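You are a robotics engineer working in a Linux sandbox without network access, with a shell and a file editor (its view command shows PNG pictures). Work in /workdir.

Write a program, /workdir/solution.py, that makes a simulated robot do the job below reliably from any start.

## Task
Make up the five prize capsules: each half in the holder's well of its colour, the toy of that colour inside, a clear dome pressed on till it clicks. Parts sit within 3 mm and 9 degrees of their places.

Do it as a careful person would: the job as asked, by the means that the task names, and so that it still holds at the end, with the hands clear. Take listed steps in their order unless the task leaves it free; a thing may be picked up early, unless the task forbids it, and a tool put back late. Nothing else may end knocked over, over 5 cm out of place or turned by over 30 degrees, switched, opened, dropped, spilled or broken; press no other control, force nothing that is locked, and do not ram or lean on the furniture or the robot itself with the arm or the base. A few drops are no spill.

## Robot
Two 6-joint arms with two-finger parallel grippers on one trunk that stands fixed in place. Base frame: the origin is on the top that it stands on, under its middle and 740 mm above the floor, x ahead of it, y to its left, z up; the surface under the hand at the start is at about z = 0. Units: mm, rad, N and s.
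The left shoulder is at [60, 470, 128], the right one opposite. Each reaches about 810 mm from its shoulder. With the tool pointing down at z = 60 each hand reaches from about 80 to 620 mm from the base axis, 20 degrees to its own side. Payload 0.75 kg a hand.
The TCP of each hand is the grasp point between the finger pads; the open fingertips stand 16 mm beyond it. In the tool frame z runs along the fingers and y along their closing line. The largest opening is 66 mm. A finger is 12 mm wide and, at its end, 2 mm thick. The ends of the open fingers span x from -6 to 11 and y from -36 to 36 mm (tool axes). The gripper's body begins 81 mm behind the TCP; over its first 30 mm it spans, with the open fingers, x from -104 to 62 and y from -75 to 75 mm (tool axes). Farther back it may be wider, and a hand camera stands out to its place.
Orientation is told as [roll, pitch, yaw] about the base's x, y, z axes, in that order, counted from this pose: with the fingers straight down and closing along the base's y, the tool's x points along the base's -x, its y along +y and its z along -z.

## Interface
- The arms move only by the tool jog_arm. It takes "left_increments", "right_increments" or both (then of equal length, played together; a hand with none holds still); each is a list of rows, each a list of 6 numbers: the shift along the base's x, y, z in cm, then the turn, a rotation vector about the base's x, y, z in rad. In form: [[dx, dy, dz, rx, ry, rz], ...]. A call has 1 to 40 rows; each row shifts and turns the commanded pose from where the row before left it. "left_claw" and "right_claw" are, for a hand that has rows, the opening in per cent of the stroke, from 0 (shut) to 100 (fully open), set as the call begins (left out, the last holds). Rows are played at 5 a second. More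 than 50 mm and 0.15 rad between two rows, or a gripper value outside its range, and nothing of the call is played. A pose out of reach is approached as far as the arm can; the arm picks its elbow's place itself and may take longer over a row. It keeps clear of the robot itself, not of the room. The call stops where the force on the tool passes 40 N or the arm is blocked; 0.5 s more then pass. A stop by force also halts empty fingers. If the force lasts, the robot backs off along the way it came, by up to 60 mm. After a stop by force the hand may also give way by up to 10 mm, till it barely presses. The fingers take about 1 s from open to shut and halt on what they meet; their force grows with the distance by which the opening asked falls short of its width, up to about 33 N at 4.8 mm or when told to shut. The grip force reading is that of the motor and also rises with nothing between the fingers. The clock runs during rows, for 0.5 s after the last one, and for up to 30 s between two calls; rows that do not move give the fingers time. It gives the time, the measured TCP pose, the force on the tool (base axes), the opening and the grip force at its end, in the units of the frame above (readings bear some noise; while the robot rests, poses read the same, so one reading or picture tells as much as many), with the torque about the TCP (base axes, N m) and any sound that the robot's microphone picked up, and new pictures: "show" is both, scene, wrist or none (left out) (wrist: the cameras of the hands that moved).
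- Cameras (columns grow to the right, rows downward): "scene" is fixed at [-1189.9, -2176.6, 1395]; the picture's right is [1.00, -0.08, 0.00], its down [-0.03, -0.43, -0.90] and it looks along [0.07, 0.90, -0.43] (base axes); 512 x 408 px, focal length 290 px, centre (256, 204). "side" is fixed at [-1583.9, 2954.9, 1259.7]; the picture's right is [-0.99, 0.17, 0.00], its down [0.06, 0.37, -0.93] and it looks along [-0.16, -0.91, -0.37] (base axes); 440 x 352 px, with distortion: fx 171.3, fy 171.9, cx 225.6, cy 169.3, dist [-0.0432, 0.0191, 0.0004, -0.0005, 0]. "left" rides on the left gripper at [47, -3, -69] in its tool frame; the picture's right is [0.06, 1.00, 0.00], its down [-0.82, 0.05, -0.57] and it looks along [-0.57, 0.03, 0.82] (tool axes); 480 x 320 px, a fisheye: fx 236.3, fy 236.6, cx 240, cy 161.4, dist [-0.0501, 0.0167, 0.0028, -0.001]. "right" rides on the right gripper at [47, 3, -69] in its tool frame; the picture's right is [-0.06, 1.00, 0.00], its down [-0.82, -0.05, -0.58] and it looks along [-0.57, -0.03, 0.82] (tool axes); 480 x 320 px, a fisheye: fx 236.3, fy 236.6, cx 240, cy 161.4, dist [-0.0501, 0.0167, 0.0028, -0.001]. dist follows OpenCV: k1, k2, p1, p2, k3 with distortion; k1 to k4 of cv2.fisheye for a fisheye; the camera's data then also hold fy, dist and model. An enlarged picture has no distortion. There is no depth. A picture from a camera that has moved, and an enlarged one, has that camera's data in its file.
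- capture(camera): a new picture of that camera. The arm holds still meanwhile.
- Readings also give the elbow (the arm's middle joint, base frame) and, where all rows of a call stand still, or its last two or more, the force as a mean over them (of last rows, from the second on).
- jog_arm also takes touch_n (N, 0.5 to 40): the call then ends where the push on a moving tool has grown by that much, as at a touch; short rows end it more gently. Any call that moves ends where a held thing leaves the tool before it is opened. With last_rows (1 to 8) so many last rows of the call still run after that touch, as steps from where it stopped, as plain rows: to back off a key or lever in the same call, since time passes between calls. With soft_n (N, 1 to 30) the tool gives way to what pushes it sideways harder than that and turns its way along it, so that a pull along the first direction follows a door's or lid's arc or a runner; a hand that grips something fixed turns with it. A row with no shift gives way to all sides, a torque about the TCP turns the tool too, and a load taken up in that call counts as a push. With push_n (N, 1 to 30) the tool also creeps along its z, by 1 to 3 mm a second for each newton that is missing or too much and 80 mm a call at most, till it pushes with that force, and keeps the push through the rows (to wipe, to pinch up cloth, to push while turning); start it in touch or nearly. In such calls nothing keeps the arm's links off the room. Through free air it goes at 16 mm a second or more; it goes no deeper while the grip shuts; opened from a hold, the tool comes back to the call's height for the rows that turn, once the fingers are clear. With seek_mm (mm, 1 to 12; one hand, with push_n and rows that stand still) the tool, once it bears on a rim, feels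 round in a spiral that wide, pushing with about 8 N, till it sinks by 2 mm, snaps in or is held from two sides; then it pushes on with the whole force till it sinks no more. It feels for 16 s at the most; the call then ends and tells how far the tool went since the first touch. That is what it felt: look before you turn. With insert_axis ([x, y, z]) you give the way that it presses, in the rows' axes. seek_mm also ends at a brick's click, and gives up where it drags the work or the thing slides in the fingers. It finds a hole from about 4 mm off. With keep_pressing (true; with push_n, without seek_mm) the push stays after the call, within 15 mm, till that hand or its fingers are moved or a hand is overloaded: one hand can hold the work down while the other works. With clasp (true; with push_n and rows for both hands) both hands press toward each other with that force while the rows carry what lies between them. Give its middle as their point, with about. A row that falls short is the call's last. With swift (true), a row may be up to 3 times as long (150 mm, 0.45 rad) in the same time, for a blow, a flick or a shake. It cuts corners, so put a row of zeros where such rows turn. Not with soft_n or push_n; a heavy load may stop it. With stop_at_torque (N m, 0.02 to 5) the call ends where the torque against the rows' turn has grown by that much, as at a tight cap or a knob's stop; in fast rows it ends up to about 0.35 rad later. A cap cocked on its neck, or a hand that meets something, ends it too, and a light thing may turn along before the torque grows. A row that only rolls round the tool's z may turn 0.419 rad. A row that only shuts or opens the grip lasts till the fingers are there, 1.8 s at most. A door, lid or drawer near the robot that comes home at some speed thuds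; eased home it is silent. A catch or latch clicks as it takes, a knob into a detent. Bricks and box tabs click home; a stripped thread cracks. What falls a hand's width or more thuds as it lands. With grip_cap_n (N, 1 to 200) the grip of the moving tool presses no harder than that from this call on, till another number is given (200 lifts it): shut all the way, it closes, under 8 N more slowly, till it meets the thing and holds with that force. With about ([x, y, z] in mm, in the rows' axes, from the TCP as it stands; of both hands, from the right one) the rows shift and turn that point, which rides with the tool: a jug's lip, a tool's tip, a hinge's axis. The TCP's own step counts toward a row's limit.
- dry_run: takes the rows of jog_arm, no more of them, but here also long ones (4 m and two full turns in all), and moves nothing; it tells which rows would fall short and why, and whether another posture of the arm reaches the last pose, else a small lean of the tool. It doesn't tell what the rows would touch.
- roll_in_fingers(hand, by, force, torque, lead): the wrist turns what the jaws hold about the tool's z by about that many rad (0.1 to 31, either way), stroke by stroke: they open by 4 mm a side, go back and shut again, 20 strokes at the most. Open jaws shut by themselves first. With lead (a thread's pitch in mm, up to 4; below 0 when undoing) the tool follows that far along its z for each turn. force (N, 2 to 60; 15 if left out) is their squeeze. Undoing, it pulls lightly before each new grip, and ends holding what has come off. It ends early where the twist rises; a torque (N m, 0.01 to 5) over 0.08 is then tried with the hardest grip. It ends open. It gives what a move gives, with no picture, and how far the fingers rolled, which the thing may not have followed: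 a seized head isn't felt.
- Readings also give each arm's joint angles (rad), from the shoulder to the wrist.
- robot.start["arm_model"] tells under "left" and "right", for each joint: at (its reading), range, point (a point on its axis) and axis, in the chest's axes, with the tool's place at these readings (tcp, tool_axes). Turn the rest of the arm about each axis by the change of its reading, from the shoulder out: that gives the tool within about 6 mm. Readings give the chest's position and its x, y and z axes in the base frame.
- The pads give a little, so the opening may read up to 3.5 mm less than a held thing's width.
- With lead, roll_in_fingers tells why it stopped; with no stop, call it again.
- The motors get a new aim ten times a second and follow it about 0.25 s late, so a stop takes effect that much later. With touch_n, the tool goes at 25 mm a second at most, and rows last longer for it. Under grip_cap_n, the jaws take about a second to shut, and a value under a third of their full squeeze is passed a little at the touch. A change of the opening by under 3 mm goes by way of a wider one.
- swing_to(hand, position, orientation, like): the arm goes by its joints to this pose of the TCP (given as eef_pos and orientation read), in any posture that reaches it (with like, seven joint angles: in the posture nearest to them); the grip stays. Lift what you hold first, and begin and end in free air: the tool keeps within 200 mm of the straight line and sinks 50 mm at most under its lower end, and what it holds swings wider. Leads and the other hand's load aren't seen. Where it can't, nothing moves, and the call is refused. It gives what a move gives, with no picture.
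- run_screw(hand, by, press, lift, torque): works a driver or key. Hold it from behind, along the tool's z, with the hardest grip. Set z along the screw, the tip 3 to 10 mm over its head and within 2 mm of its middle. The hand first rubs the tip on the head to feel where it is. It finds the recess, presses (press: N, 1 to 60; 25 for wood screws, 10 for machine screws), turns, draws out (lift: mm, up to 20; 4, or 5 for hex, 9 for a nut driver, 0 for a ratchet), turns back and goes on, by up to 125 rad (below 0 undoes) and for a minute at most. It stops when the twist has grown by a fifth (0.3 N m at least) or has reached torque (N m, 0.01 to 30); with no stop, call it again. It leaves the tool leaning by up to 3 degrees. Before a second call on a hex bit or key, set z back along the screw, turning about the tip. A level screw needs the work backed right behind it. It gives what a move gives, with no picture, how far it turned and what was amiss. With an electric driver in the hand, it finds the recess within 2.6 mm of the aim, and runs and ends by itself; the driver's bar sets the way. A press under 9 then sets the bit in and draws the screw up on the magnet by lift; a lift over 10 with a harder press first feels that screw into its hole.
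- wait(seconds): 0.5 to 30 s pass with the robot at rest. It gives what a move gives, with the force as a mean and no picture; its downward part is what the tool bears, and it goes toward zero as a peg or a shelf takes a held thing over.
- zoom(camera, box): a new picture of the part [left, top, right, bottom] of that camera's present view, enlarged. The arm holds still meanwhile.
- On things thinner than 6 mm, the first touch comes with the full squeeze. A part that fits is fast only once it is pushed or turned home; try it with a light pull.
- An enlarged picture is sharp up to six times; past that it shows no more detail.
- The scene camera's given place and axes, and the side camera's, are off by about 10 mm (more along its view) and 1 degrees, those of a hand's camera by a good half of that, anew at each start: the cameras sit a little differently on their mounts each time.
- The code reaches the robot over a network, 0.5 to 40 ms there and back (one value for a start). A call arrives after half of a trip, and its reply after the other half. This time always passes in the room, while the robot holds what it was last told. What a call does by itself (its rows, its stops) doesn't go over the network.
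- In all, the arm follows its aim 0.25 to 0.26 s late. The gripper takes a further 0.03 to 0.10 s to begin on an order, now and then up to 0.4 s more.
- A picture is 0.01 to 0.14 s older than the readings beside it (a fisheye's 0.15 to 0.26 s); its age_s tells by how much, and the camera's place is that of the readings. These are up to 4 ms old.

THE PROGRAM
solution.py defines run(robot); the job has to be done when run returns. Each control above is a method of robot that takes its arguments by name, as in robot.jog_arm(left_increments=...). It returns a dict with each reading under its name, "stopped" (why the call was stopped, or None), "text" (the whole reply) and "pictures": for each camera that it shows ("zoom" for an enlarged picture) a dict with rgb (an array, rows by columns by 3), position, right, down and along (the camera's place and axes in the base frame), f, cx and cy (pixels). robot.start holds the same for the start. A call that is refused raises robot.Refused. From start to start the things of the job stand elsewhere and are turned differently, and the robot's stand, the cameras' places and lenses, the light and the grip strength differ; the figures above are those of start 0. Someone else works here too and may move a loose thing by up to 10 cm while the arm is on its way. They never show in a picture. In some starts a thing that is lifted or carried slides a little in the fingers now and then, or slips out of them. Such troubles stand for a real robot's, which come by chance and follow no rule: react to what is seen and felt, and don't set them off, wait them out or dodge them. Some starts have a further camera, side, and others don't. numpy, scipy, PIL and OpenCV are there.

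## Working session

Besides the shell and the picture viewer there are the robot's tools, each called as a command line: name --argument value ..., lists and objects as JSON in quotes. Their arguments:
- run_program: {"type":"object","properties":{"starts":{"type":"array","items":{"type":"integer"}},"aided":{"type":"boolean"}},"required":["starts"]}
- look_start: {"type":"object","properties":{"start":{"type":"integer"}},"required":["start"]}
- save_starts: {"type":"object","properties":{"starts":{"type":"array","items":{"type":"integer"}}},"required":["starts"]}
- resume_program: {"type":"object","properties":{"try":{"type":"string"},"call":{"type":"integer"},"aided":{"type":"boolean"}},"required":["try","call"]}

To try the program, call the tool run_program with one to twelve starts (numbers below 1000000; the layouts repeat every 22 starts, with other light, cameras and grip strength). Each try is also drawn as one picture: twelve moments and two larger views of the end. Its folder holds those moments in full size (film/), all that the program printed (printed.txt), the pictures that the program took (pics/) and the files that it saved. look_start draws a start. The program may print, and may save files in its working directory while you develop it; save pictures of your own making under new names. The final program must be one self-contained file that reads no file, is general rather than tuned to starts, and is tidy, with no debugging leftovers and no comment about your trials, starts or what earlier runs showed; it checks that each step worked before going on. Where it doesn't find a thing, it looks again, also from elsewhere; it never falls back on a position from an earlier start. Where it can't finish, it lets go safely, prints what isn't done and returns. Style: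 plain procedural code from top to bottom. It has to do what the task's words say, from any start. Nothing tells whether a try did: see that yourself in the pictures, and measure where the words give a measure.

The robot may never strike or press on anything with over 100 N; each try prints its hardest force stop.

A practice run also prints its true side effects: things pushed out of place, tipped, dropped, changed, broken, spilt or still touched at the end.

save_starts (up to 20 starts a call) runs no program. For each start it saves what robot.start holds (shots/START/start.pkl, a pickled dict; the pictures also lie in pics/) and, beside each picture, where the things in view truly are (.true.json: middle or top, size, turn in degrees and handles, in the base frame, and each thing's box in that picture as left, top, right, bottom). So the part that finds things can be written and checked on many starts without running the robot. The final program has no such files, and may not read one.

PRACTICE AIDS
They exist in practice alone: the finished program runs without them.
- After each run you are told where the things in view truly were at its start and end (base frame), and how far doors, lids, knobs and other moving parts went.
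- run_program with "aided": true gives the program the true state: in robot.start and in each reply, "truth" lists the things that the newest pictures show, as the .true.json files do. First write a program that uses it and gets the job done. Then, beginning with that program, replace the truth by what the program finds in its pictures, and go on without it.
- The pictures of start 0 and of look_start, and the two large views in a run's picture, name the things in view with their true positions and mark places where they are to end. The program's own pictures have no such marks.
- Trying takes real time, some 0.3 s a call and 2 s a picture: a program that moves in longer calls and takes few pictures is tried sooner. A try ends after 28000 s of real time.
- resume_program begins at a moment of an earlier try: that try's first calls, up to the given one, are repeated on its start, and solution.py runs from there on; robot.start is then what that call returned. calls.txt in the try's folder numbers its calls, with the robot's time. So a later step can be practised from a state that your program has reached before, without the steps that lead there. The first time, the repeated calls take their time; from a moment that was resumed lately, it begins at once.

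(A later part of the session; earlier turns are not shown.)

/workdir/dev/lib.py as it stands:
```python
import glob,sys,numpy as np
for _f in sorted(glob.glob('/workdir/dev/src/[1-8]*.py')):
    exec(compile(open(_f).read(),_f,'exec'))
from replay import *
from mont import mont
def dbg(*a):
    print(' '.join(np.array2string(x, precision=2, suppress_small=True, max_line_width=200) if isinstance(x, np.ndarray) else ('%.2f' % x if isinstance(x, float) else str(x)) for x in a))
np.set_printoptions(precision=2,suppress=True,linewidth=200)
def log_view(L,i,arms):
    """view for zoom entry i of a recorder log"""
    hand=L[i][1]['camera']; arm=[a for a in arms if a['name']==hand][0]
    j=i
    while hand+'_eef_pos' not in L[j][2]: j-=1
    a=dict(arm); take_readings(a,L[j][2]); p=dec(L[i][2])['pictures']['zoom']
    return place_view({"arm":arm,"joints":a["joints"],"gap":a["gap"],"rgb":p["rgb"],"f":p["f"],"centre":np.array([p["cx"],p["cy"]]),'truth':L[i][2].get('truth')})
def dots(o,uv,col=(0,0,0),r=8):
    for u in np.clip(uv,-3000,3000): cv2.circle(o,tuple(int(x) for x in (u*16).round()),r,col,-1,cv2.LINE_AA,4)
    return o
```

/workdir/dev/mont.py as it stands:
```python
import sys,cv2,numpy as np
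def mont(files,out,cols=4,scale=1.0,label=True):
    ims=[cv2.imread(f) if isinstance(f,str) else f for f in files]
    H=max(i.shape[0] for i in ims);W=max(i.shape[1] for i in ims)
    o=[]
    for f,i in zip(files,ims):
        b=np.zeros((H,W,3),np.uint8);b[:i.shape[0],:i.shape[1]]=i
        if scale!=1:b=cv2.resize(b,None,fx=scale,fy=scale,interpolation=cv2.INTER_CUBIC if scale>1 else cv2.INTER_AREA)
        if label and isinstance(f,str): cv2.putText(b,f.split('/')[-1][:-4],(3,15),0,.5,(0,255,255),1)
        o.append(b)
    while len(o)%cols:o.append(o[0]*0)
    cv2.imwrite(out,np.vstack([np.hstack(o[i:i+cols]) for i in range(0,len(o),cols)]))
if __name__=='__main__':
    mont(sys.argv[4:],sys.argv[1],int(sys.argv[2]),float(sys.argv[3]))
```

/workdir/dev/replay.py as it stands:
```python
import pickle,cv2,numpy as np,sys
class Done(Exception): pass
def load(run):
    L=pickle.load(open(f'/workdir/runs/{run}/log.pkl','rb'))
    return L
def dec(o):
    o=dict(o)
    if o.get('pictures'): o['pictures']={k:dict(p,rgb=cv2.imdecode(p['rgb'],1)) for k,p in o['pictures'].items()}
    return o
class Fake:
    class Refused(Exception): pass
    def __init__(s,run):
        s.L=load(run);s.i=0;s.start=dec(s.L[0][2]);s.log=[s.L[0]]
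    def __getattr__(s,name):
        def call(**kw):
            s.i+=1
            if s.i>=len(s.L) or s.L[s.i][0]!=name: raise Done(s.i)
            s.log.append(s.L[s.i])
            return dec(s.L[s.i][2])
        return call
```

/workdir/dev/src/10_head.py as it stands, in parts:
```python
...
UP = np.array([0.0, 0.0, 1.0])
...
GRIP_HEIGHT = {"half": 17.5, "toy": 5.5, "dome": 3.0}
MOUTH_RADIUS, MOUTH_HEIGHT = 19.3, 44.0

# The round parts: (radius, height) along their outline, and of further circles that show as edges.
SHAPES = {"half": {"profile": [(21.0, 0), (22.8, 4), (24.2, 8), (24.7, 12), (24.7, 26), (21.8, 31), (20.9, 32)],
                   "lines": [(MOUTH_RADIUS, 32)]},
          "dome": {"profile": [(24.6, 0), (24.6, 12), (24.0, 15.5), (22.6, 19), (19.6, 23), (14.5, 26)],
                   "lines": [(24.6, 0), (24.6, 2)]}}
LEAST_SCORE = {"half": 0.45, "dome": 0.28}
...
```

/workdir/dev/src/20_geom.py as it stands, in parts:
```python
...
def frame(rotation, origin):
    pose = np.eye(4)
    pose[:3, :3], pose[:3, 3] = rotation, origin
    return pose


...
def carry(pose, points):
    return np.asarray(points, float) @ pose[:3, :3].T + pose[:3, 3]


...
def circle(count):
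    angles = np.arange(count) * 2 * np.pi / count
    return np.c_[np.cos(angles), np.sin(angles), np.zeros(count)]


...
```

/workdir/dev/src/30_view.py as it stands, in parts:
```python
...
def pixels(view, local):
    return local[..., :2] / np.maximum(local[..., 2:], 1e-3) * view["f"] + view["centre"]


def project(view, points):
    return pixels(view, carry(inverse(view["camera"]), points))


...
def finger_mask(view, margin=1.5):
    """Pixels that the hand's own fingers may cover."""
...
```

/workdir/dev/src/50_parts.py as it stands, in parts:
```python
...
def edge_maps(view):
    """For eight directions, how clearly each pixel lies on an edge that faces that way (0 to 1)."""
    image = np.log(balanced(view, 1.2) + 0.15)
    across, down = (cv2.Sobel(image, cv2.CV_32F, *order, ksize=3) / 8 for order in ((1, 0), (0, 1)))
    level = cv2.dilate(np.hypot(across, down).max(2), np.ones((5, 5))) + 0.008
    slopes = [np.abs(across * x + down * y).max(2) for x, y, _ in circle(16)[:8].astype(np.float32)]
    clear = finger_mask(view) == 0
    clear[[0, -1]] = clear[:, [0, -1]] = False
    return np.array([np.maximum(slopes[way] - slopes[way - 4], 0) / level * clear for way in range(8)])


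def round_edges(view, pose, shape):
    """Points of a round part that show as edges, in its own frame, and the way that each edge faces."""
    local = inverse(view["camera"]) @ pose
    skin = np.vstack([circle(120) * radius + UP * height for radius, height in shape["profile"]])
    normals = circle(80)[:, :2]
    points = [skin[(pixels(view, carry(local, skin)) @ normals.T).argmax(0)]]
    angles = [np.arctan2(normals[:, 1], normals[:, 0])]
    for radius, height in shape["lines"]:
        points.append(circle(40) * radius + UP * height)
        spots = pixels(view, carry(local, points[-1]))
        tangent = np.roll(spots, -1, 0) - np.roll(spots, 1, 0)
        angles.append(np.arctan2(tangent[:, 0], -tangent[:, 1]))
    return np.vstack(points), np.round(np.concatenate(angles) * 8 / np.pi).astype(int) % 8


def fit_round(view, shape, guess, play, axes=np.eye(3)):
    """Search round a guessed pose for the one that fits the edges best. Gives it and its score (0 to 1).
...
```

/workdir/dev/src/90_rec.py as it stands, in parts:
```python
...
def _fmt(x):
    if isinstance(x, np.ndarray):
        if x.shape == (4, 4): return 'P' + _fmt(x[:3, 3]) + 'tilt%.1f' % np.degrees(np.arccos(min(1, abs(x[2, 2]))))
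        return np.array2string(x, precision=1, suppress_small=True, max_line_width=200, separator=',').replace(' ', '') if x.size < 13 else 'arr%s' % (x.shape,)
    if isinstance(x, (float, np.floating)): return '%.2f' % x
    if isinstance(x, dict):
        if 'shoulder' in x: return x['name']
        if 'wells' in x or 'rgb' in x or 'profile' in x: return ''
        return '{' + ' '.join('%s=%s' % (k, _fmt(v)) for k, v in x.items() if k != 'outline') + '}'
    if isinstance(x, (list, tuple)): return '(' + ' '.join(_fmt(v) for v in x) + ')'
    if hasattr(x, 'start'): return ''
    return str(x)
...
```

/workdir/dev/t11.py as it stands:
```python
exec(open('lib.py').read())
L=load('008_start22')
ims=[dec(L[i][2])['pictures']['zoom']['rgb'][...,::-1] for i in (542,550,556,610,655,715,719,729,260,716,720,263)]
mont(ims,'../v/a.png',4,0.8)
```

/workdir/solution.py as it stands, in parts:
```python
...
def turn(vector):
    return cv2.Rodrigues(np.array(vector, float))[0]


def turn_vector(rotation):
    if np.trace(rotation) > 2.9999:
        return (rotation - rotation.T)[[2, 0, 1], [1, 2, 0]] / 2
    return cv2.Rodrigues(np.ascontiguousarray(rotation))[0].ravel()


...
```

View /workdir/v/a.png

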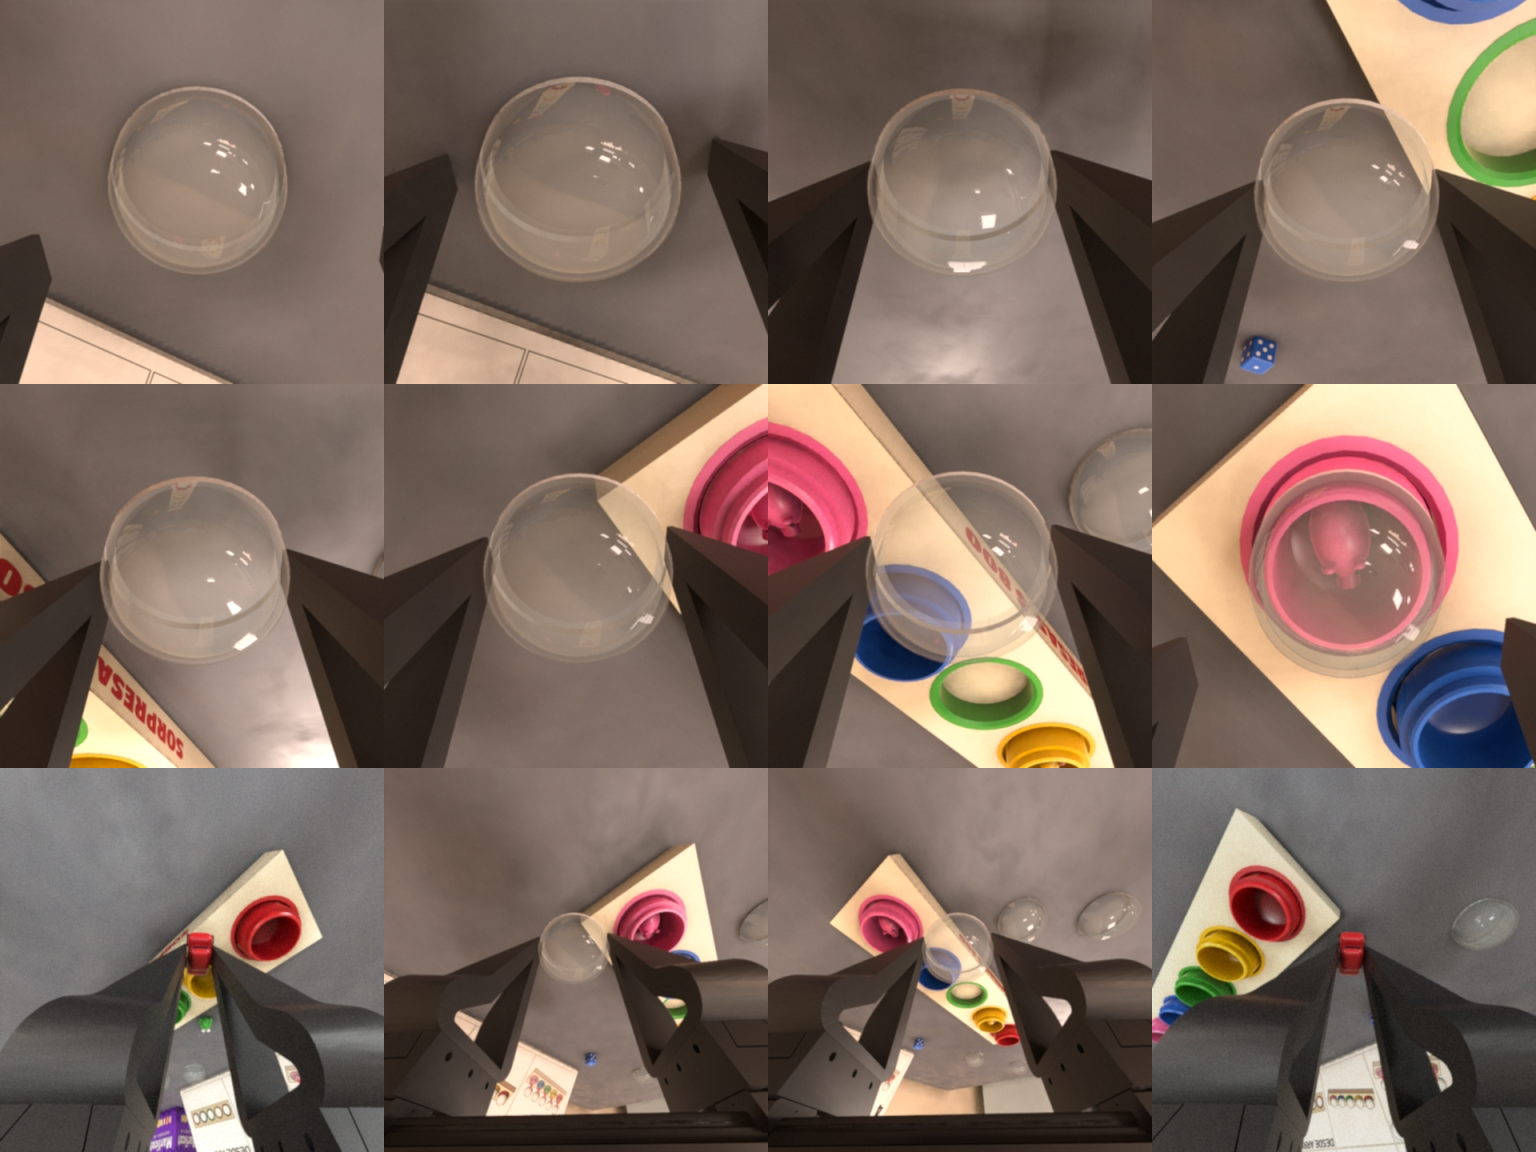

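```bash
cd /workdir/dev && cat > t12.py <<'E'
exec(open('lib.py').read())
import pickle
L=load('008_start22'); W=pickle.load(open('../runs/008_start22/states.pkl','rb'))[64]; arms=W['arms']
cases=[(542,[535.8,-107.6,-1.2]),(550,[536,-107.6,-1]),(599,[499,-188.8,-1.2]),(605,[499.4,-189,-1]),(703,[322.4,-296.2,-1]),(711,[322.8,-296,-1])]
held=[(556,[141.2,49.4,14.5]),(610,[381.5,19.4,57.8]),(622,[384.4,18.6,62.1]),(638,[385,19.3,67.3]),(655,[217,-2.7,20.5]),(715,[374.3,-119.4,50.5]),(719,[265.2,-47.8,64.7])]
R=np.arange(12,27,0.2);Z=np.arange(-4,28,0.4)
def resp(cs):
    acc=np.zeros((len(Z),len(R)))
    for i,p in cs:
        v=log_view(L,i,arms); m=edge_maps(v)
        pose,s=fit_round(v,SHAPES['dome'],frame(np.eye(3),p),[0,0,0,1.6,1.6,1.6]); dbg(i,s,pose[:3,3]-p)
        for a,z in enumerate(Z):
            for b,r in enumerate(R):
                sp=project(v,carry(pose,circle(120)*r+UP*z)); t=np.roll(sp,-1,0)-np.roll(sp,1,0)
                w=np.round(np.arctan2(t[:,0],-t[:,1])*8/np.pi).astype(int)%8
                q=np.clip(sp+.5,0,479).astype(int); acc[a,b]+=m[w,q[:,1],q[:,0]].mean()
    return acc/len(cs)
ims=[]
for cs in (cases,held):
    a=resp(cs)
    pk=np.argwhere((a==cv2.dilate(a,np.ones((7,7))))&(a>0.15))
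    print([(round(R[j],1),round(Z[i],1),round(a[i,j],2)) for i,j in pk])
    ims.append(cv2.applyColorMap(cv2.resize(np.clip(a[::-1]*500,0,255).astype(np.uint8),None,fx=5,fy=10,interpolation=cv2.INTER_NEAREST),cv2.COLORMAP_JET))
for i,p in (cases[1],held[0]):
    v=log_view(L,i,arms); pose,s=fit_round(v,SHAPES['dome'],frame(np.eye(3),p),[0,0,0,1.6,1.6,1.6])
    im=cv2.resize(np.clip((v['rgb'][80:400,80:400,::-1].astype(float)-70)*2.5,0,255).astype(np.uint8),None,fx=2.5,fy=2.5,interpolation=cv2.INTER_CUBIC)
    dots(im,(project(v,carry(pose,round_edges(v,pose,SHAPES['dome'])[0]))-80+.5)*2.5-.5,(0,0,255),14); ims.append(im)
cv2.imwrite('../v/a.png',np.hstack(ims))
E
python3 t12.py
```

```text
542 0.54 [0. 0. 0.]
550 0.52 [0. 0. 0.]
599 0.53 [0. 0. 0.]
605 0.51 [0. 0. 0.]
703 0.58 [0. 0. 0.]
711 0.55 [0. 0. 0.]
[(np.float64(23.4), np.float64(-0.4), np.float64(0.38)), (np.float64(22.4), np.float64(1.2), np.float64(0.35)), (np.float64(24.8), np.float64(1.2), np.float64(0.56)), (np.float64(25.0), np.float64(4.0), np.float64(0.48)), (np.float64(22.6), np.float64(6.8), np.float64(0.34)), (np.float64(26.2), np.float64(7.2), np.float64(0.33)), (np.float64(21.2), np.float64(7.6), np.float64(0.27)), (np.float64(26.4), np.float64(10.0), np.float64(0.32)), (np.float64(20.8), np.float64(10.8), np.float64(0.26)), (np.float64(16.0), np.float64(12.8), np.float64(0.16)), (np.float64(18.2), np.float64(12.8), np.float64(0.21)), (np.float64(24.6), np.float64(12.8), np.float64(0.41)), (np.float64(15.8), np.float64(14.8), np.float64(0.16)), (np.float64(24.4), np.float64(14.8), np.float64(0.41)), (np.float64(21.2), np.float64(17.6), np.float64(0.41)), (np.float64(18.8), np.float64(18.0), np.float64(0.22)), (np.float64(22.8), np.float64(18.8), np.float64(0.43)), (np.float64(20.2), np.float64(22.4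), np.float64(0.35)), (np.float64(15.6), np.float64(26.8), np.float64(0.22))]
556 0.38 [ 0.2  0.4 -1.4]
610 0.37 [ 0.8  1.2 -1.4]
622 0.40 [0. 0. 0.]
638 0.40 [-0.2  0.   0. ]
655 0.41 [-0.4 -0.4  0.8]
715 0.37 [ 0.4  0.2 -1.2]
719 0.37 [0.  0.  0.4]
[(np.float64(24.4), np.float64(-0.8), np.float64(0.33)), (np.float64(23.4), np.float64(-0.0), np.float64(0.32)), (np.float64(22.4), np.float64(1.2), np.float64(0.37)), (np.float64(25.2), np.float64(1.6), np.float64(0.41)), (np.float64(23.4), np.float64(3.6), np.float64(0.31)), (np.float64(25.2), np.float64(4.0), np.float64(0.35)), (np.float64(21.4), np.float64(5.6), np.float64(0.25)), (np.float64(20.0), np.float64(6.8), np.float64(0.24)), (np.float64(26.8), np.float64(8.4), np.float64(0.17)), (np.float64(21.0), np.float64(8.8), np.float64(0.24)), (np.float64(16.8), np.float64(10.0), np.float64(0.21)), (np.float64(19.0), np.float64(10.0), np.float64(0.23)), (np.float64(17.8), np.float64(11.2), np.float64(0.23)), (np.float64(26.8), np.float64(11.6), np.float64(0.16)), (np.float64(14.6), np.float64(12.0), np.float64(0.17)), (np.float64(12.4), np.float64(14.4), np.float64(0.17)), (np.float64(13.8), np.float64(15.2), np.float64(0.17)), (np.float64(26.0), np.float64(15.2), np.float64(0.18)), (np.float64(19.6), np.float64(16.4), np.float64(0.16)), (np.float64(18.2), np.float64(18.0), np.float64(0.15)), (np.float64(16.6), np.float64(20.0), np.float64(0.15)), (np.float64(19.8), np.float64(20.0), np.float64(0.27)), (np.float64(18.6), np.float64(21.2), np.float64(0.27)), (np.float64(21.0), np.float64(21.6), np.float64(0.29)), (np.float64(18.8), np.float64(23.6), np.float64(0.28)), (np.float64(16.0), np.float64(26.0), np.float64(0.2)), (np.float64(14.2), np.float64(27.2), np.float64(0.17)), (np.float64(12.8), np.float64(27.6), np.float64(0.17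))]
```

View /workdir/v/a.png

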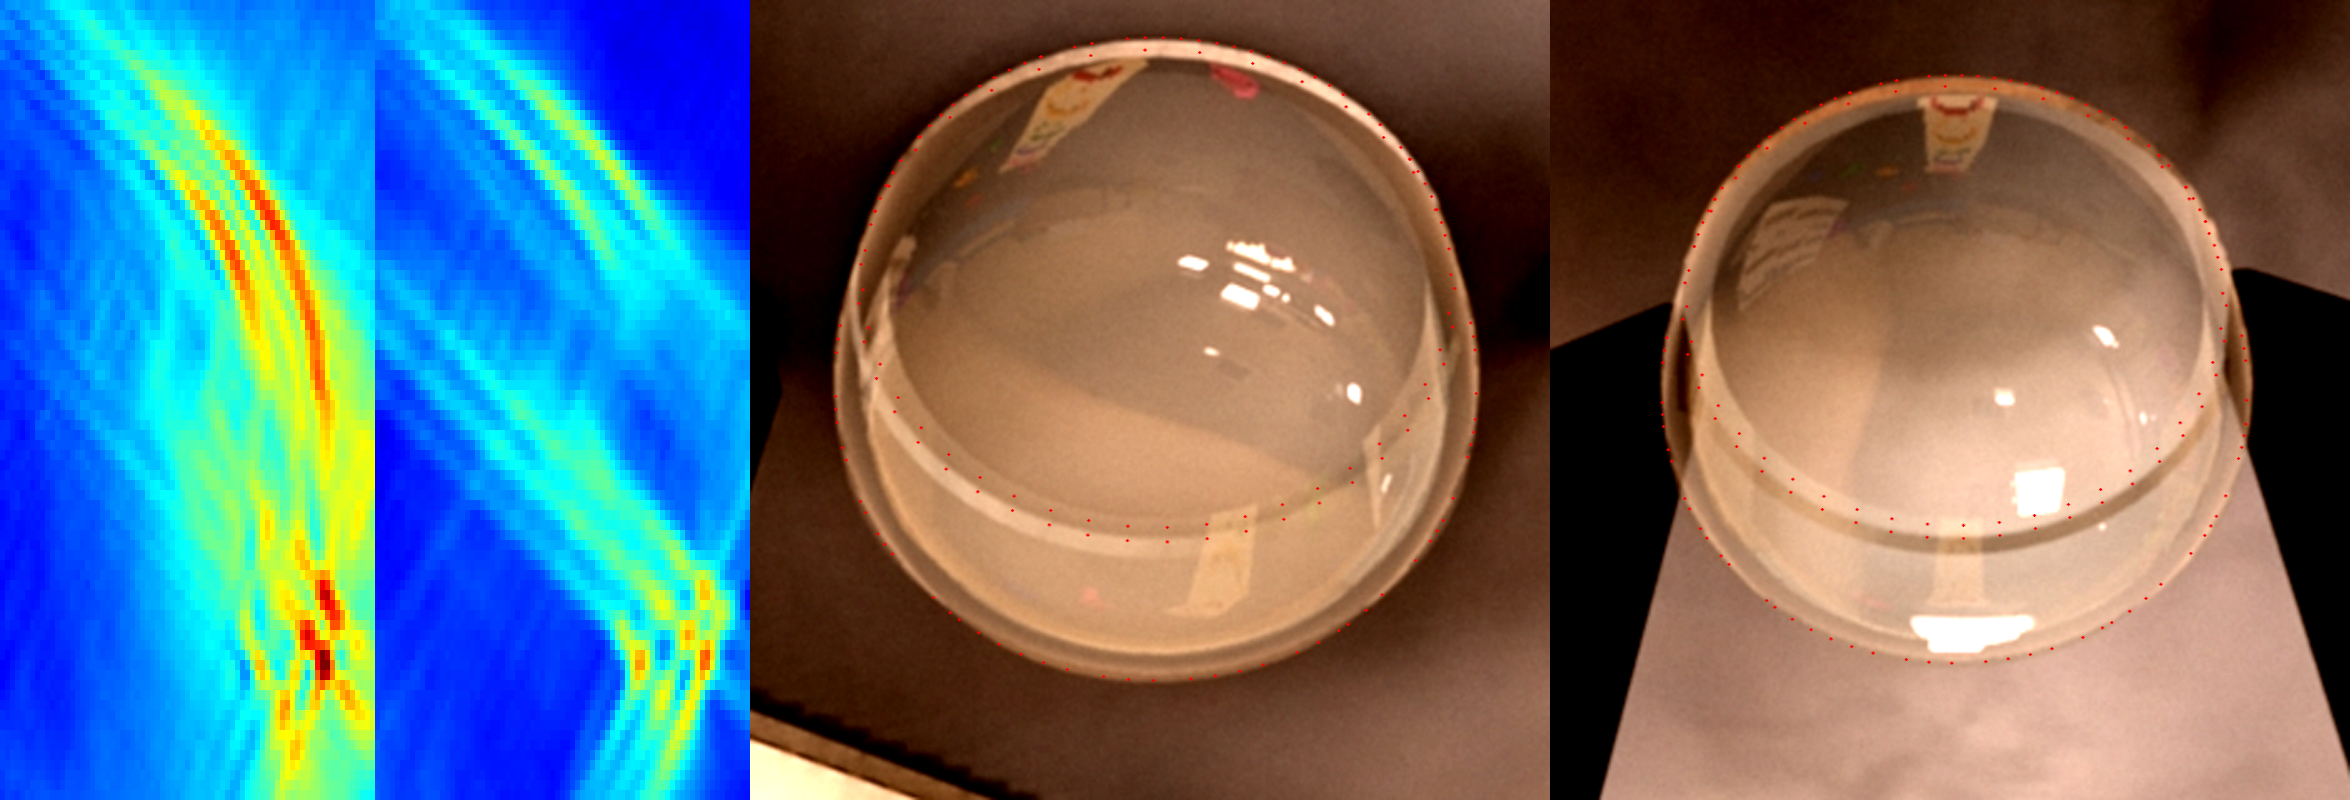

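```bash
cd /workdir/dev && python3 - <<'E'
import re
s=open('src/50_parts.py').read()
s=s.replace('''    clear = finger_mask(view) == 0
    clear[[0, -1]] = clear[:, [0, -1]] = False
    return np.array([np.maximum(slopes[way] - slopes[way - 4], 0) / level * clear for way in range(8)])
''','''    level[[0, -1]] = level[:, [0, -1]] = np.inf
    return np.array([np.maximum(slopes[way] - slopes[way - 4], 0) / level for way in range(8)])
''')
s=s.replace('''    skin = np.vstack([circle(120) * radius + UP * height for radius, height in shape["profile"]])
    normals = circle(80)[:, :2]
    points = [skin[(pixels(view, carry(local, skin)) @ normals.T).argmax(0)]]
    angles = [np.arctan2(normals[:, 1], normals[:, 0])]
''','''    normals, points, angles = circle(64)[:, :2], [], []
    for profile in shape["walls"]:
        skin = np.vstack([circle(120) * radius + UP * height for radius, height in profile])
        points.append(skin[(pixels(view, carry(local, skin)) @ normals.T).argmax(0)])
        angles.append(np.arctan2(normals[:, 1], normals[:, 0]))
''')
open('src/50_parts.py','w').write(s)
s=open('src/10_head.py').read()
s=s.replace('''{"profile": [(21.0, 0), (22.8, 4), (24.2, 8), (24.7, 12), (24.7, 26), (21.8, 31), (20.9, 32)],''','''{"walls": [[(21.0, 0), (22.8, 4), (24.2, 8), (24.7, 12), (24.7, 26), (21.8, 31), (20.9, 32)]],''')
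s=s.replace('''{"profile": [(24.6, 0), (24.6, 12), (24.0, 15.5), (22.6, 19), (19.6, 23), (14.5, 26)],''','''{"walls": [[(24.7, 0), (24.7, 10), (24.2, 14), (22.6, 18), (19.6, 22), (14.5, 25.5)],
                             [(22.4, 0), (22.4, 10), (22.0, 13.5), (20.6, 17), (18.0, 20.3), (13.5, 23.5)]],''')
s=s.replace('''"lines": [(24.6, 0), (24.6, 2)]}}''','''"lines": [(24.7, 0), (24.9, 2.8), (22.4, 0)]}}''')
open('src/10_head.py','w').write(s)
E
sed -i "s/'rgb' in x or 'profile' in x/'rgb' in x or 'walls' in x/" src/90_rec.py
cat > t13.py <<'E'
exec(open('lib.py').read())
import pickle,copy
L=load('008_start22'); W=pickle.load(open('../runs/008_start22/states.pkl','rb'))[64]; arms=W['arms']
cases=[(542,[535.8,-107.6,-0]),(550,[536,-107.6,-0]),(599,[499,-188.8,-0]),(605,[499.4,-189,-0]),(703,[322.4,-296.2,-0]),(711,[322.8,-296,-0]),(729,[320.4,-84.4,38])]
held=[(556,[141.2,49.4,14.5]),(610,[381.5,19.4,57.8]),(622,[384.4,18.6,62.1]),(638,[385,19.3,67.3]),(655,[217,-2.7,20.5]),(715,[374.3,-119.4,50.5]),(719,[265.2,-47.8,64.7])]
V=[log_view(L,i,arms) for i,p in cases+held]; M=[edge_maps(v) for v in V]
P=[frame(np.eye(3),p) for i,p in cases+held]
def score(sh):
    t=0
    for v,m,p in zip(V,M,P):
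        pts,w=round_edges(v,p,sh); q=np.clip(project(v,carry(p,pts))+.5,0,479).astype(int); t+=m[w,q[:,1],q[:,0]].mean()
    return t/len(V)
sh=copy.deepcopy(SHAPES['dome']); sh={'walls':[np.array(w,float) for w in sh['walls']],'lines':np.array(sh['lines'],float)}
for it in range(3):
    R=[fit_round(v,sh,p,[0,0,0,1.6,1.6,1.6] if k<7 else [3.2,3.2,0,1.6,1.6,1.6]) for k,(v,p) in enumerate(zip(V,P))]; P=[r[0] for r in R]
    dbg(np.array([r[1] for r in R]),np.array([p[2,3] for p in P]),np.array([np.degrees(np.arccos(min(1,p[2,2]))) for p in P]))
    best=score(sh)
    for rep in range(2):
      for a,i,j in [(w,i,0) for w in sh['walls'] for i in range(6)]+[(sh['lines'],i,j) for i in range(3) for j in (0,1) if j==0 or i==1]:
        o=a[i,j]; b=o
        for d in (-.4,-.2,-.1,.1,.2,.4):
            a[i,j]=o+d; s=score(sh)
            if s>best+1e-4: best,b=s,o+d
        a[i,j]=b
    print(best,[w.round(1).tolist() for w in sh['walls']],sh['lines'].round(1).tolist())
E
time python3 t13.py
```

```text
[0.55 0.53 0.52 0.54 0.52 0.52 0.54 0.54 0.5  0.5  0.49 0.52 0.5  0.5 ] [ 0.    0.4   0.    0.6   0.    0.   38.8  15.1  58.2  63.31 68.91 22.12 50.7  66.13] [0.   0.   0.   0.   0.   0.   0.   0.   0.46 2.47 2.34 3.24 0.46 3.89]
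0.5385834 [[[24.8, 0.0], [24.6, 10.0], [24.2, 14.0], [22.6, 18.0], [19.0, 22.0], [14.5, 25.5]], [[22.3, 0.0], [22.1, 10.0], [21.9, 13.5], [20.7, 17.0], [18.1, 20.3], [13.5, 23.5]]] [[24.8, 0.0], [24.8, 2.9], [22.3, 0.0]]
[0.56 0.55 0.54 0.56 0.51 0.56 0.56 0.56 0.54 0.53 0.53 0.55 0.53 0.52] [ 0.4   0.6   0.    0.4  -0.4   0.2  38.2  14.9  58.4  63.51 68.91 22.31 50.9  66.13] [0.   0.   0.   0.   0.   0.   0.   0.65 0.46 2.29 2.34 2.34 1.02 3.89]
0.54339224 [[[24.8, 0.0], [24.6, 10.0], [24.2, 14.0], [22.6, 18.0], [19.0, 22.0], [14.5, 25.5]], [[22.3, 0.0], [22.1, 10.0], [21.9, 13.5], [20.7, 17.0], [18.1, 20.3], [13.5, 23.5]]] [[24.8, 0.0], [24.8, 2.9], [22.3, 0.0]]
[0.56 0.55 0.54 0.56 0.51 0.56 0.56 0.56 0.54 0.53 0.53 0.55 0.53 0.52] [ 0.4   0.6   0.    0.4  -0.4   0.2  38.2  14.9  58.4  63.51 68.91 22.31 50.9  66.13] [0.   0.   0.   0.   0.   0.   0.   0.65 0.46 1.89 2.34 2.34 1.02 3.89]
0.5429445 [[[24.8, 0.0], [24.6, 10.0], [24.2, 14.0], [22.6, 18.0], [19.0, 22.0], [14.5, 25.5]], [[22.3, 0.0], [22.1, 10.0], [21.9, 13.5], [20.7, 17.0], [18.1, 20.3], [13.5, 23.5]]] [[24.8, 0.0], [24.8, 2.9], [22.3, 0.0]]
real	0m18.189s
user	0m22.020s
sys	0m0.902s
```

```bash
cd /workdir/dev && python3 - <<'E'
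s=open('src/10_head.py').read()
s=s.replace('''[[(24.7, 0), (24.7, 10), (24.2, 14), (22.6, 18), (19.6, 22), (14.5, 25.5)],''','''[[(24.8, 0), (24.6, 10), (24.2, 14), (22.6, 18), (19.0, 22), (14.5, 25.5)],''')
s=s.replace('''[(22.4, 0), (22.4, 10), (22.0, 13.5), (20.6, 17), (18.0, 20.3), (13.5, 23.5)]],''','''[(22.3, 0), (22.1, 10), (21.9, 13.5), (20.7, 17), (18.1, 20.3), (13.5, 23.5)]],''')
s=s.replace('''[(24.7, 0), (24.9, 2.8), (22.4, 0)]}}''','''[(24.8, 0), (24.8, 2.9), (22.3, 0)]}}''')
open('src/10_head.py','w').write(s)
E
cat > t14.py <<'E'
exec(open('lib.py').read())
import pickle
L=load('008_start22'); W=pickle.load(open('../runs/008_start22/states.pkl','rb'))[64]; arms=W['arms']
cases=[(67,[418,-280.6,0]),(75,[418.2,-280.6,0]),(92,[190.8,-27.4,0]),(99,[191.2,-27.6,0]),(124,[447.3,-45.5,0]),(132,[447.1,-45.7,0]),(157,[497.2,63.9,0]),(165,[496.8,64.3,0]),(188,[303.7,423.3,0]),(193,[304.1,423.9,0]),(216,[229.7,299.1,0]),(224,[229.7,299.5,0])]
held=[(81,[190.3,-26.2,13.2]),(105,[277.9,137.4,39.1]),(137,[265.2,144.8,64.1]),(170,[380.4,79.7,68.5]),(198,[382.1,14.4,47.4]),(228,[264.1,-108.6,46])]
R=np.arange(16,27,0.2);Z=np.arange(0,36,0.4)
def resp(cs):
    acc=np.zeros((len(Z),len(R)))
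    for i,p in cs:
        v=log_view(L,i,arms); m=edge_maps(v)
        pose,s=fit_round(v,SHAPES['half'],frame(np.eye(3),p),[0,0,0,1.6,1.6,1.6]); dbg(i,s,pose[:3,3]-p)
        for a,z in enumerate(Z):
            for b,r in enumerate(R):
                sp=project(v,carry(pose,circle(120)*r+UP*z)); t=np.roll(sp,-1,0)-np.roll(sp,1,0)
                w=np.round(np.arctan2(t[:,0],-t[:,1])*8/np.pi).astype(int)%8
                q=np.clip(sp+.5,0,479).astype(int); acc[a,b]+=m[w,q[:,1],q[:,0]].mean()
    return acc/len(cs)
ims=[]
for cs in (cases,held):
    a=resp(cs)
    pk=np.argwhere((a==cv2.dilate(a,np.ones((7,7))))&(a>0.25))
    print([(round(float(R[j]),1),round(float(Z[i]),1),round(float(a[i,j]),2)) for i,j in pk])
    ims.append(cv2.applyColorMap(cv2.resize(np.clip(a[::-1]*400,0,255).astype(np.uint8),(275,700),interpolation=cv2.INTER_NEAREST),cv2.COLORMAP_JET))
for i,p in (held[1],held[2]):
    v=log_view(L,i,arms); pose,s=fit_round(v,SHAPES['half'],frame(np.eye(3),p),[1.6,1.6,0,1.6,1.6,1.6])
    im=cv2.resize(v['rgb'][65:415,65:415,::-1],None,fx=2,fy=2,interpolation=cv2.INTER_CUBIC)
    dots(im,(project(v,carry(pose,round_edges(v,pose,SHAPES['half'])[0]))-65+.5)*2-.5,(255,255,0),16); ims.append(im)
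cv2.imwrite('../v/a.png',np.hstack(ims))
E
python3 t14.py
```

```text
67 0.76 [-0.2  0.  -0.2]
75 0.77 [0. 0. 0.]
92 0.75 [ 0.2 -0.2 -1.4]
99 0.73 [ 0.  0. -1.]
124 0.68 [ 0.  -0.2 -0.4]
132 0.66 [ 0.   0.  -0.2]
157 0.73 [-0.2  0.   0.4]
165 0.67 [-0.2  0.   0.8]
188 0.73 [0.  0.2 0.8]
193 0.75 [0.  0.  1.6]
216 0.77 [ 0.   0.  -0.2]
224 0.66 [ 0.2 -0.2  0.2]
[(16.8, 5.2, 0.41), (24.8, 10.4, 0.39), (23.8, 14.8, 0.26), (24.8, 26.0, 0.59), (21.8, 31.2, 0.61), (19.2, 32.0, 0.79), (20.8, 32.4, 0.57)]
81 0.69 [0.2 0.2 0. ]
105 0.66 [ 0.2 -0.2 -0.2]
137 0.52 [ 1.   1.6 -1. ]
170 0.58 [-0.8  1.6  0.8]
198 0.66 [ 0.  -0.2  0.2]
228 0.56 [-0.2 -0.6  0. ]
[(20.2, 0.4, 0.28), (17.4, 3.6, 0.28), (25.0, 11.2, 0.32), (26.0, 24.4, 0.33), (24.8, 26.0, 0.48), (23.0, 29.2, 0.44), (21.8, 30.8, 0.55), (19.2, 32.0, 0.66), (20.8, 32.0, 0.58)]
```

View /workdir/v/a.png

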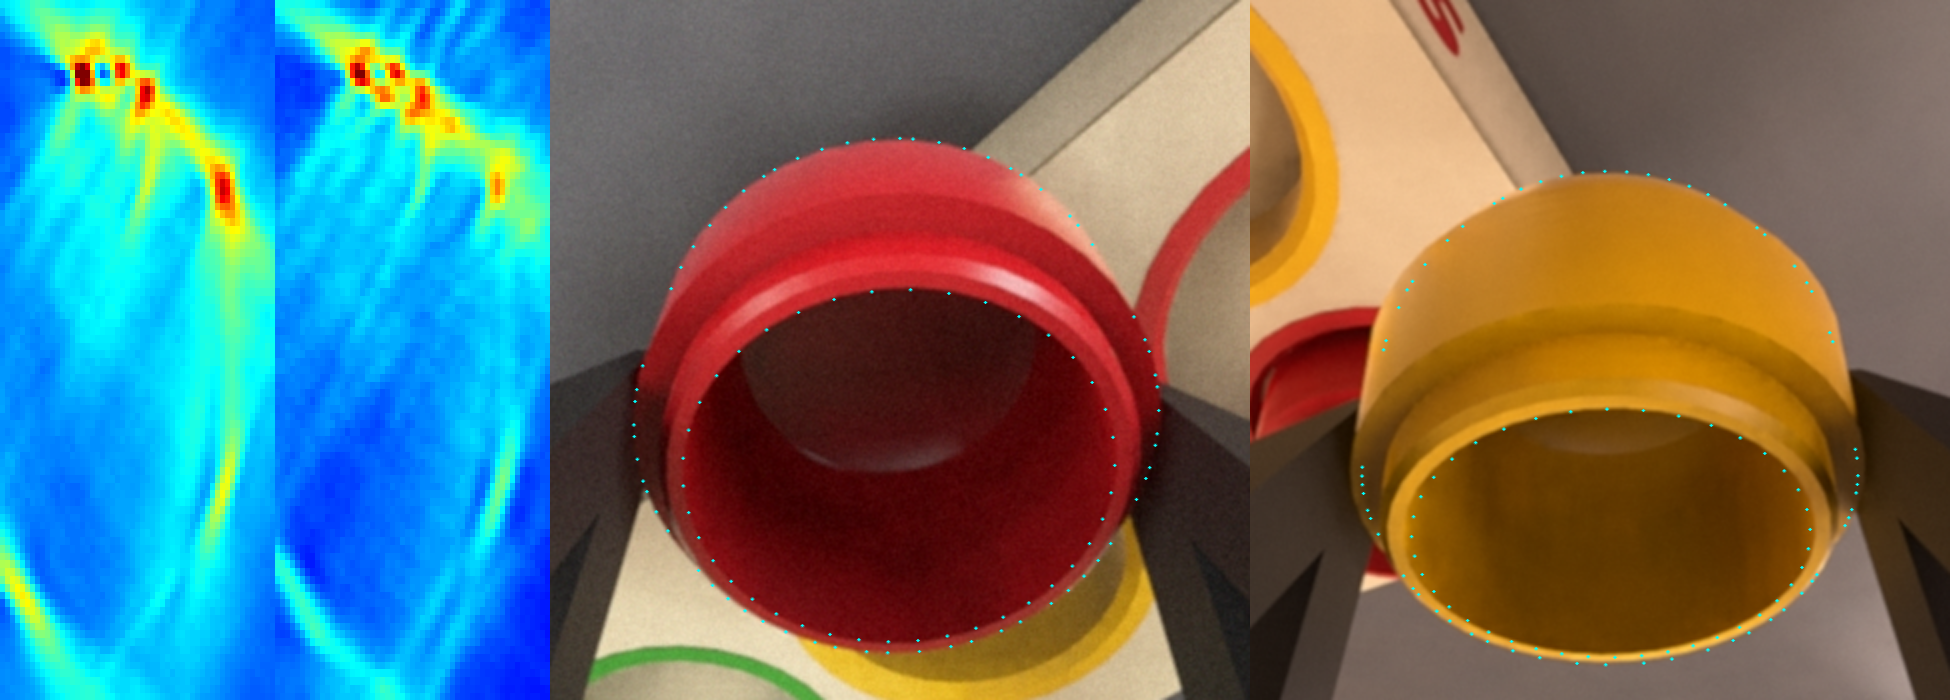

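```bash
cd /workdir/dev && python3 - <<'E'
s=open('src/10_head.py').read()
s=s.replace('''"lines": [(MOUTH_RADIUS, 32)]},''','''"lines": [(MOUTH_RADIUS, 32), (20.9, 32), (21.8, 31), (24.7, 26)]},''')
s=s.replace("MOUTH_RADIUS, MOUTH_HEIGHT = 19.3, 44.0","MOUTH_RADIUS, MOUTH_HEIGHT = 19.2, 44.0")
open('src/10_head.py','w').write(s)
E
cat > states.py <<'E'
import sys,pickle,copy
from replay import *
run=sys.argv[1]
g={}
exec(open(f'/workdir/runs/{run}/solution.py').read(),g)
F=[]
f=g['fit_round']
def fr(view,shape,guess,play,axes=np.eye(3)):
    r=f(view,shape,guess,play,axes); F.append((g['_n'](),'half' if shape is g['SHAPES']['half'] else 'dome',guess,play,axes,r)); return r
g['fit_round']=fr
try: g['run'](Fake(run))
except Done as e: print('done',e)
pickle.dump(F,open(f'/workdir/runs/{run}/fits.pkl','wb'))
E
python3 states.py 008_start22 >/dev/null
cat > t15.py <<'E'
exec(open('lib.py').read())
import pickle,time
L=load('008_start22'); W=pickle.load(open('../runs/008_start22/states.pkl','rb'))[64]; arms=W['arms']
F=pickle.load(open('../runs/008_start22/fits.pkl','rb'))
rng=np.random.default_rng(0)
def rel(a,b,axes): return np.r_[axes.T@(carry(a,UP*12)-carry(b,UP*12)),np.degrees(axes.T@turn_vector(a[:3,:3]@b[:3,:3].T))[:2]]
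for i,kind,guess,play,axes,r in F:
    if play[1]==13:
        v=log_view(L,i,arms); t=time.time()
        p,s=fit_round(v,SHAPES[kind],guess,[1.6,3.2,0,3.2,1.6,3.2],axes); out=[i,kind,s,rel(p,guess,axes)]
        for k in range(3):
            d=rng.uniform(-1,1,3)*[8,0,8]; a=rng.uniform(-.4,.4); m=carry(guess,UP*12); Rr=turn(axes[:,1]*a)
            g2=frame(Rr,m+axes@d-Rr@m)@guess
            q,s2=fit_round(v,SHAPES[kind],g2,[1.6,13,0,10,0.8,10],axes); out+=['|',s2,rel(q,p,axes).round(1)]
        dbg(*out,time.time()-t)
E
python3 t15.py
```

```text
81 half 0.66 [-0.4  -0.    0.    0.    0.92] | 0.66 [-0.  -0.   0.1  0.  -0.2] | 0.65 [ 0.  -0.   0.1  0.  -0. ] | 0.56 [-0.3 -0.2  0.1  0.9 -4. ] 1.07
105 half 0.65 [-0.    0.6   0.6   0.    0.46] | 0.64 [-0.1 -0.2  0.1  0.9 -0.2] | 0.64 [ 0.   0.   0.2 -0.   0.1] | 0.65 [ 0.1 -0.2 -0.1  0.9 -0.1] 0.98
137 half 0.56 [-0.2   0.   -0.8  -0.   -0.46] | 0.56 [ 0. -0. -0. -0.  0.] | 0.56 [-0. -0.  0.  0. -0.] | 0.55 [-0.4  0.   0.6 -0.  -0.4] 1.19
170 half 0.58 [-0.2  0.6 -0.8  0.   0. ] | 0.59 [ 0.2  0.  -0.1 -0.   0.4] | 0.59 [-0.1  0.2  0.1 -0.5 -0.1] | 0.59 [ 0.1 -0.   0.   0.   0.1] 1.03
198 half 0.64 [ 0.    0.8  -1.4  -0.46  0.46] | 0.65 [-0.1  0.  -0.   0.  -0.5] | 0.65 [ 0. -0. -0.  0.  0.] | 0.65 [ 0.  -0.2  0.1  0.5 -0.4] 1.11
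228 half 0.58 [-0.2   0.8  -0.4  -0.92  0.  ] | 0.58 [ 0.3  0.  -0.1  0.   0.5] | 0.58 [-0.   0.   0.2  0.   0.1] | 0.57 [-0.2  0.   0.3  0.  -0.1] 1.13
556 dome 0.55 [ 0.2  -0.2  -0.4  -0.46 -0.92] | 0.55 [-0.2  0.  -0.   0.   0.7] | 0.56 [-0.1  0.  -0.   0.   0.5] | 0.55 [-0.1 -0.   0.1  0.   0.3] 1.43
610 dome 0.54 [-1.   0.  -0.4  0.   0. ] | 0.54 [ 0.  -0.2  0.2 -0.4 -0.4] | 0.54 [ 0.   0.   0.   0.4 -0.1] | 0.54 [ 0.   0.   0.1  0.  -0.1] 1.19
622 dome 0.55 [ 0.2   0.2  -1.4   0.46 -1.38] | 0.54 [-0.  -0.   0.  -0.   0.1] | 0.54 [-0.1 -0.   0.  -0.   0.6] | 0.54 [-0.1 -0.   0.1 -0.   0.5] 1.16
638 dome 0.53 [ 0.2   0.2  -1.8   0.   -0.46] | 0.53 [ 0.   0.   0.2  0.  -1. ] | 0.54 [-0.1  0.   0.3 -0.  -0.3] | 0.53 [-0.1  0.   0.5 -0.  -0.2] 1.24
655 dome 0.55 [ 0.4  -0.   -1.6  -0.46 -2.75] | 0.55 [-0.1  0.   0.1  0.   0.6] | 0.55 [-0.1  0.   0.   0.   0.3] | 0.55 [-0.   0.  -0.   0.   0.2] 1.38
715 dome 0.54 [-0.2  0.  -0.4  0.   0. ] | 0.53 [ 0.2 -0.  -0.2 -0.  -0.3] | 0.54 [ 0.1  0.  -0.3  0.   0.4] | 0.54 [ 0.  -0.  -0.2  0.   0.7] 1.33
719 dome 0.53 [ 0.4   0.   -1.4   0.46 -3.67] | 0.53 [ 0.1  0.  -0.1 -0.   0.1] | 0.53 [ 0.   0.  -0.   0.   0.2] | 0.52 [ 0.1  0.  -0.  -0.  -0.3] 1.39
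```

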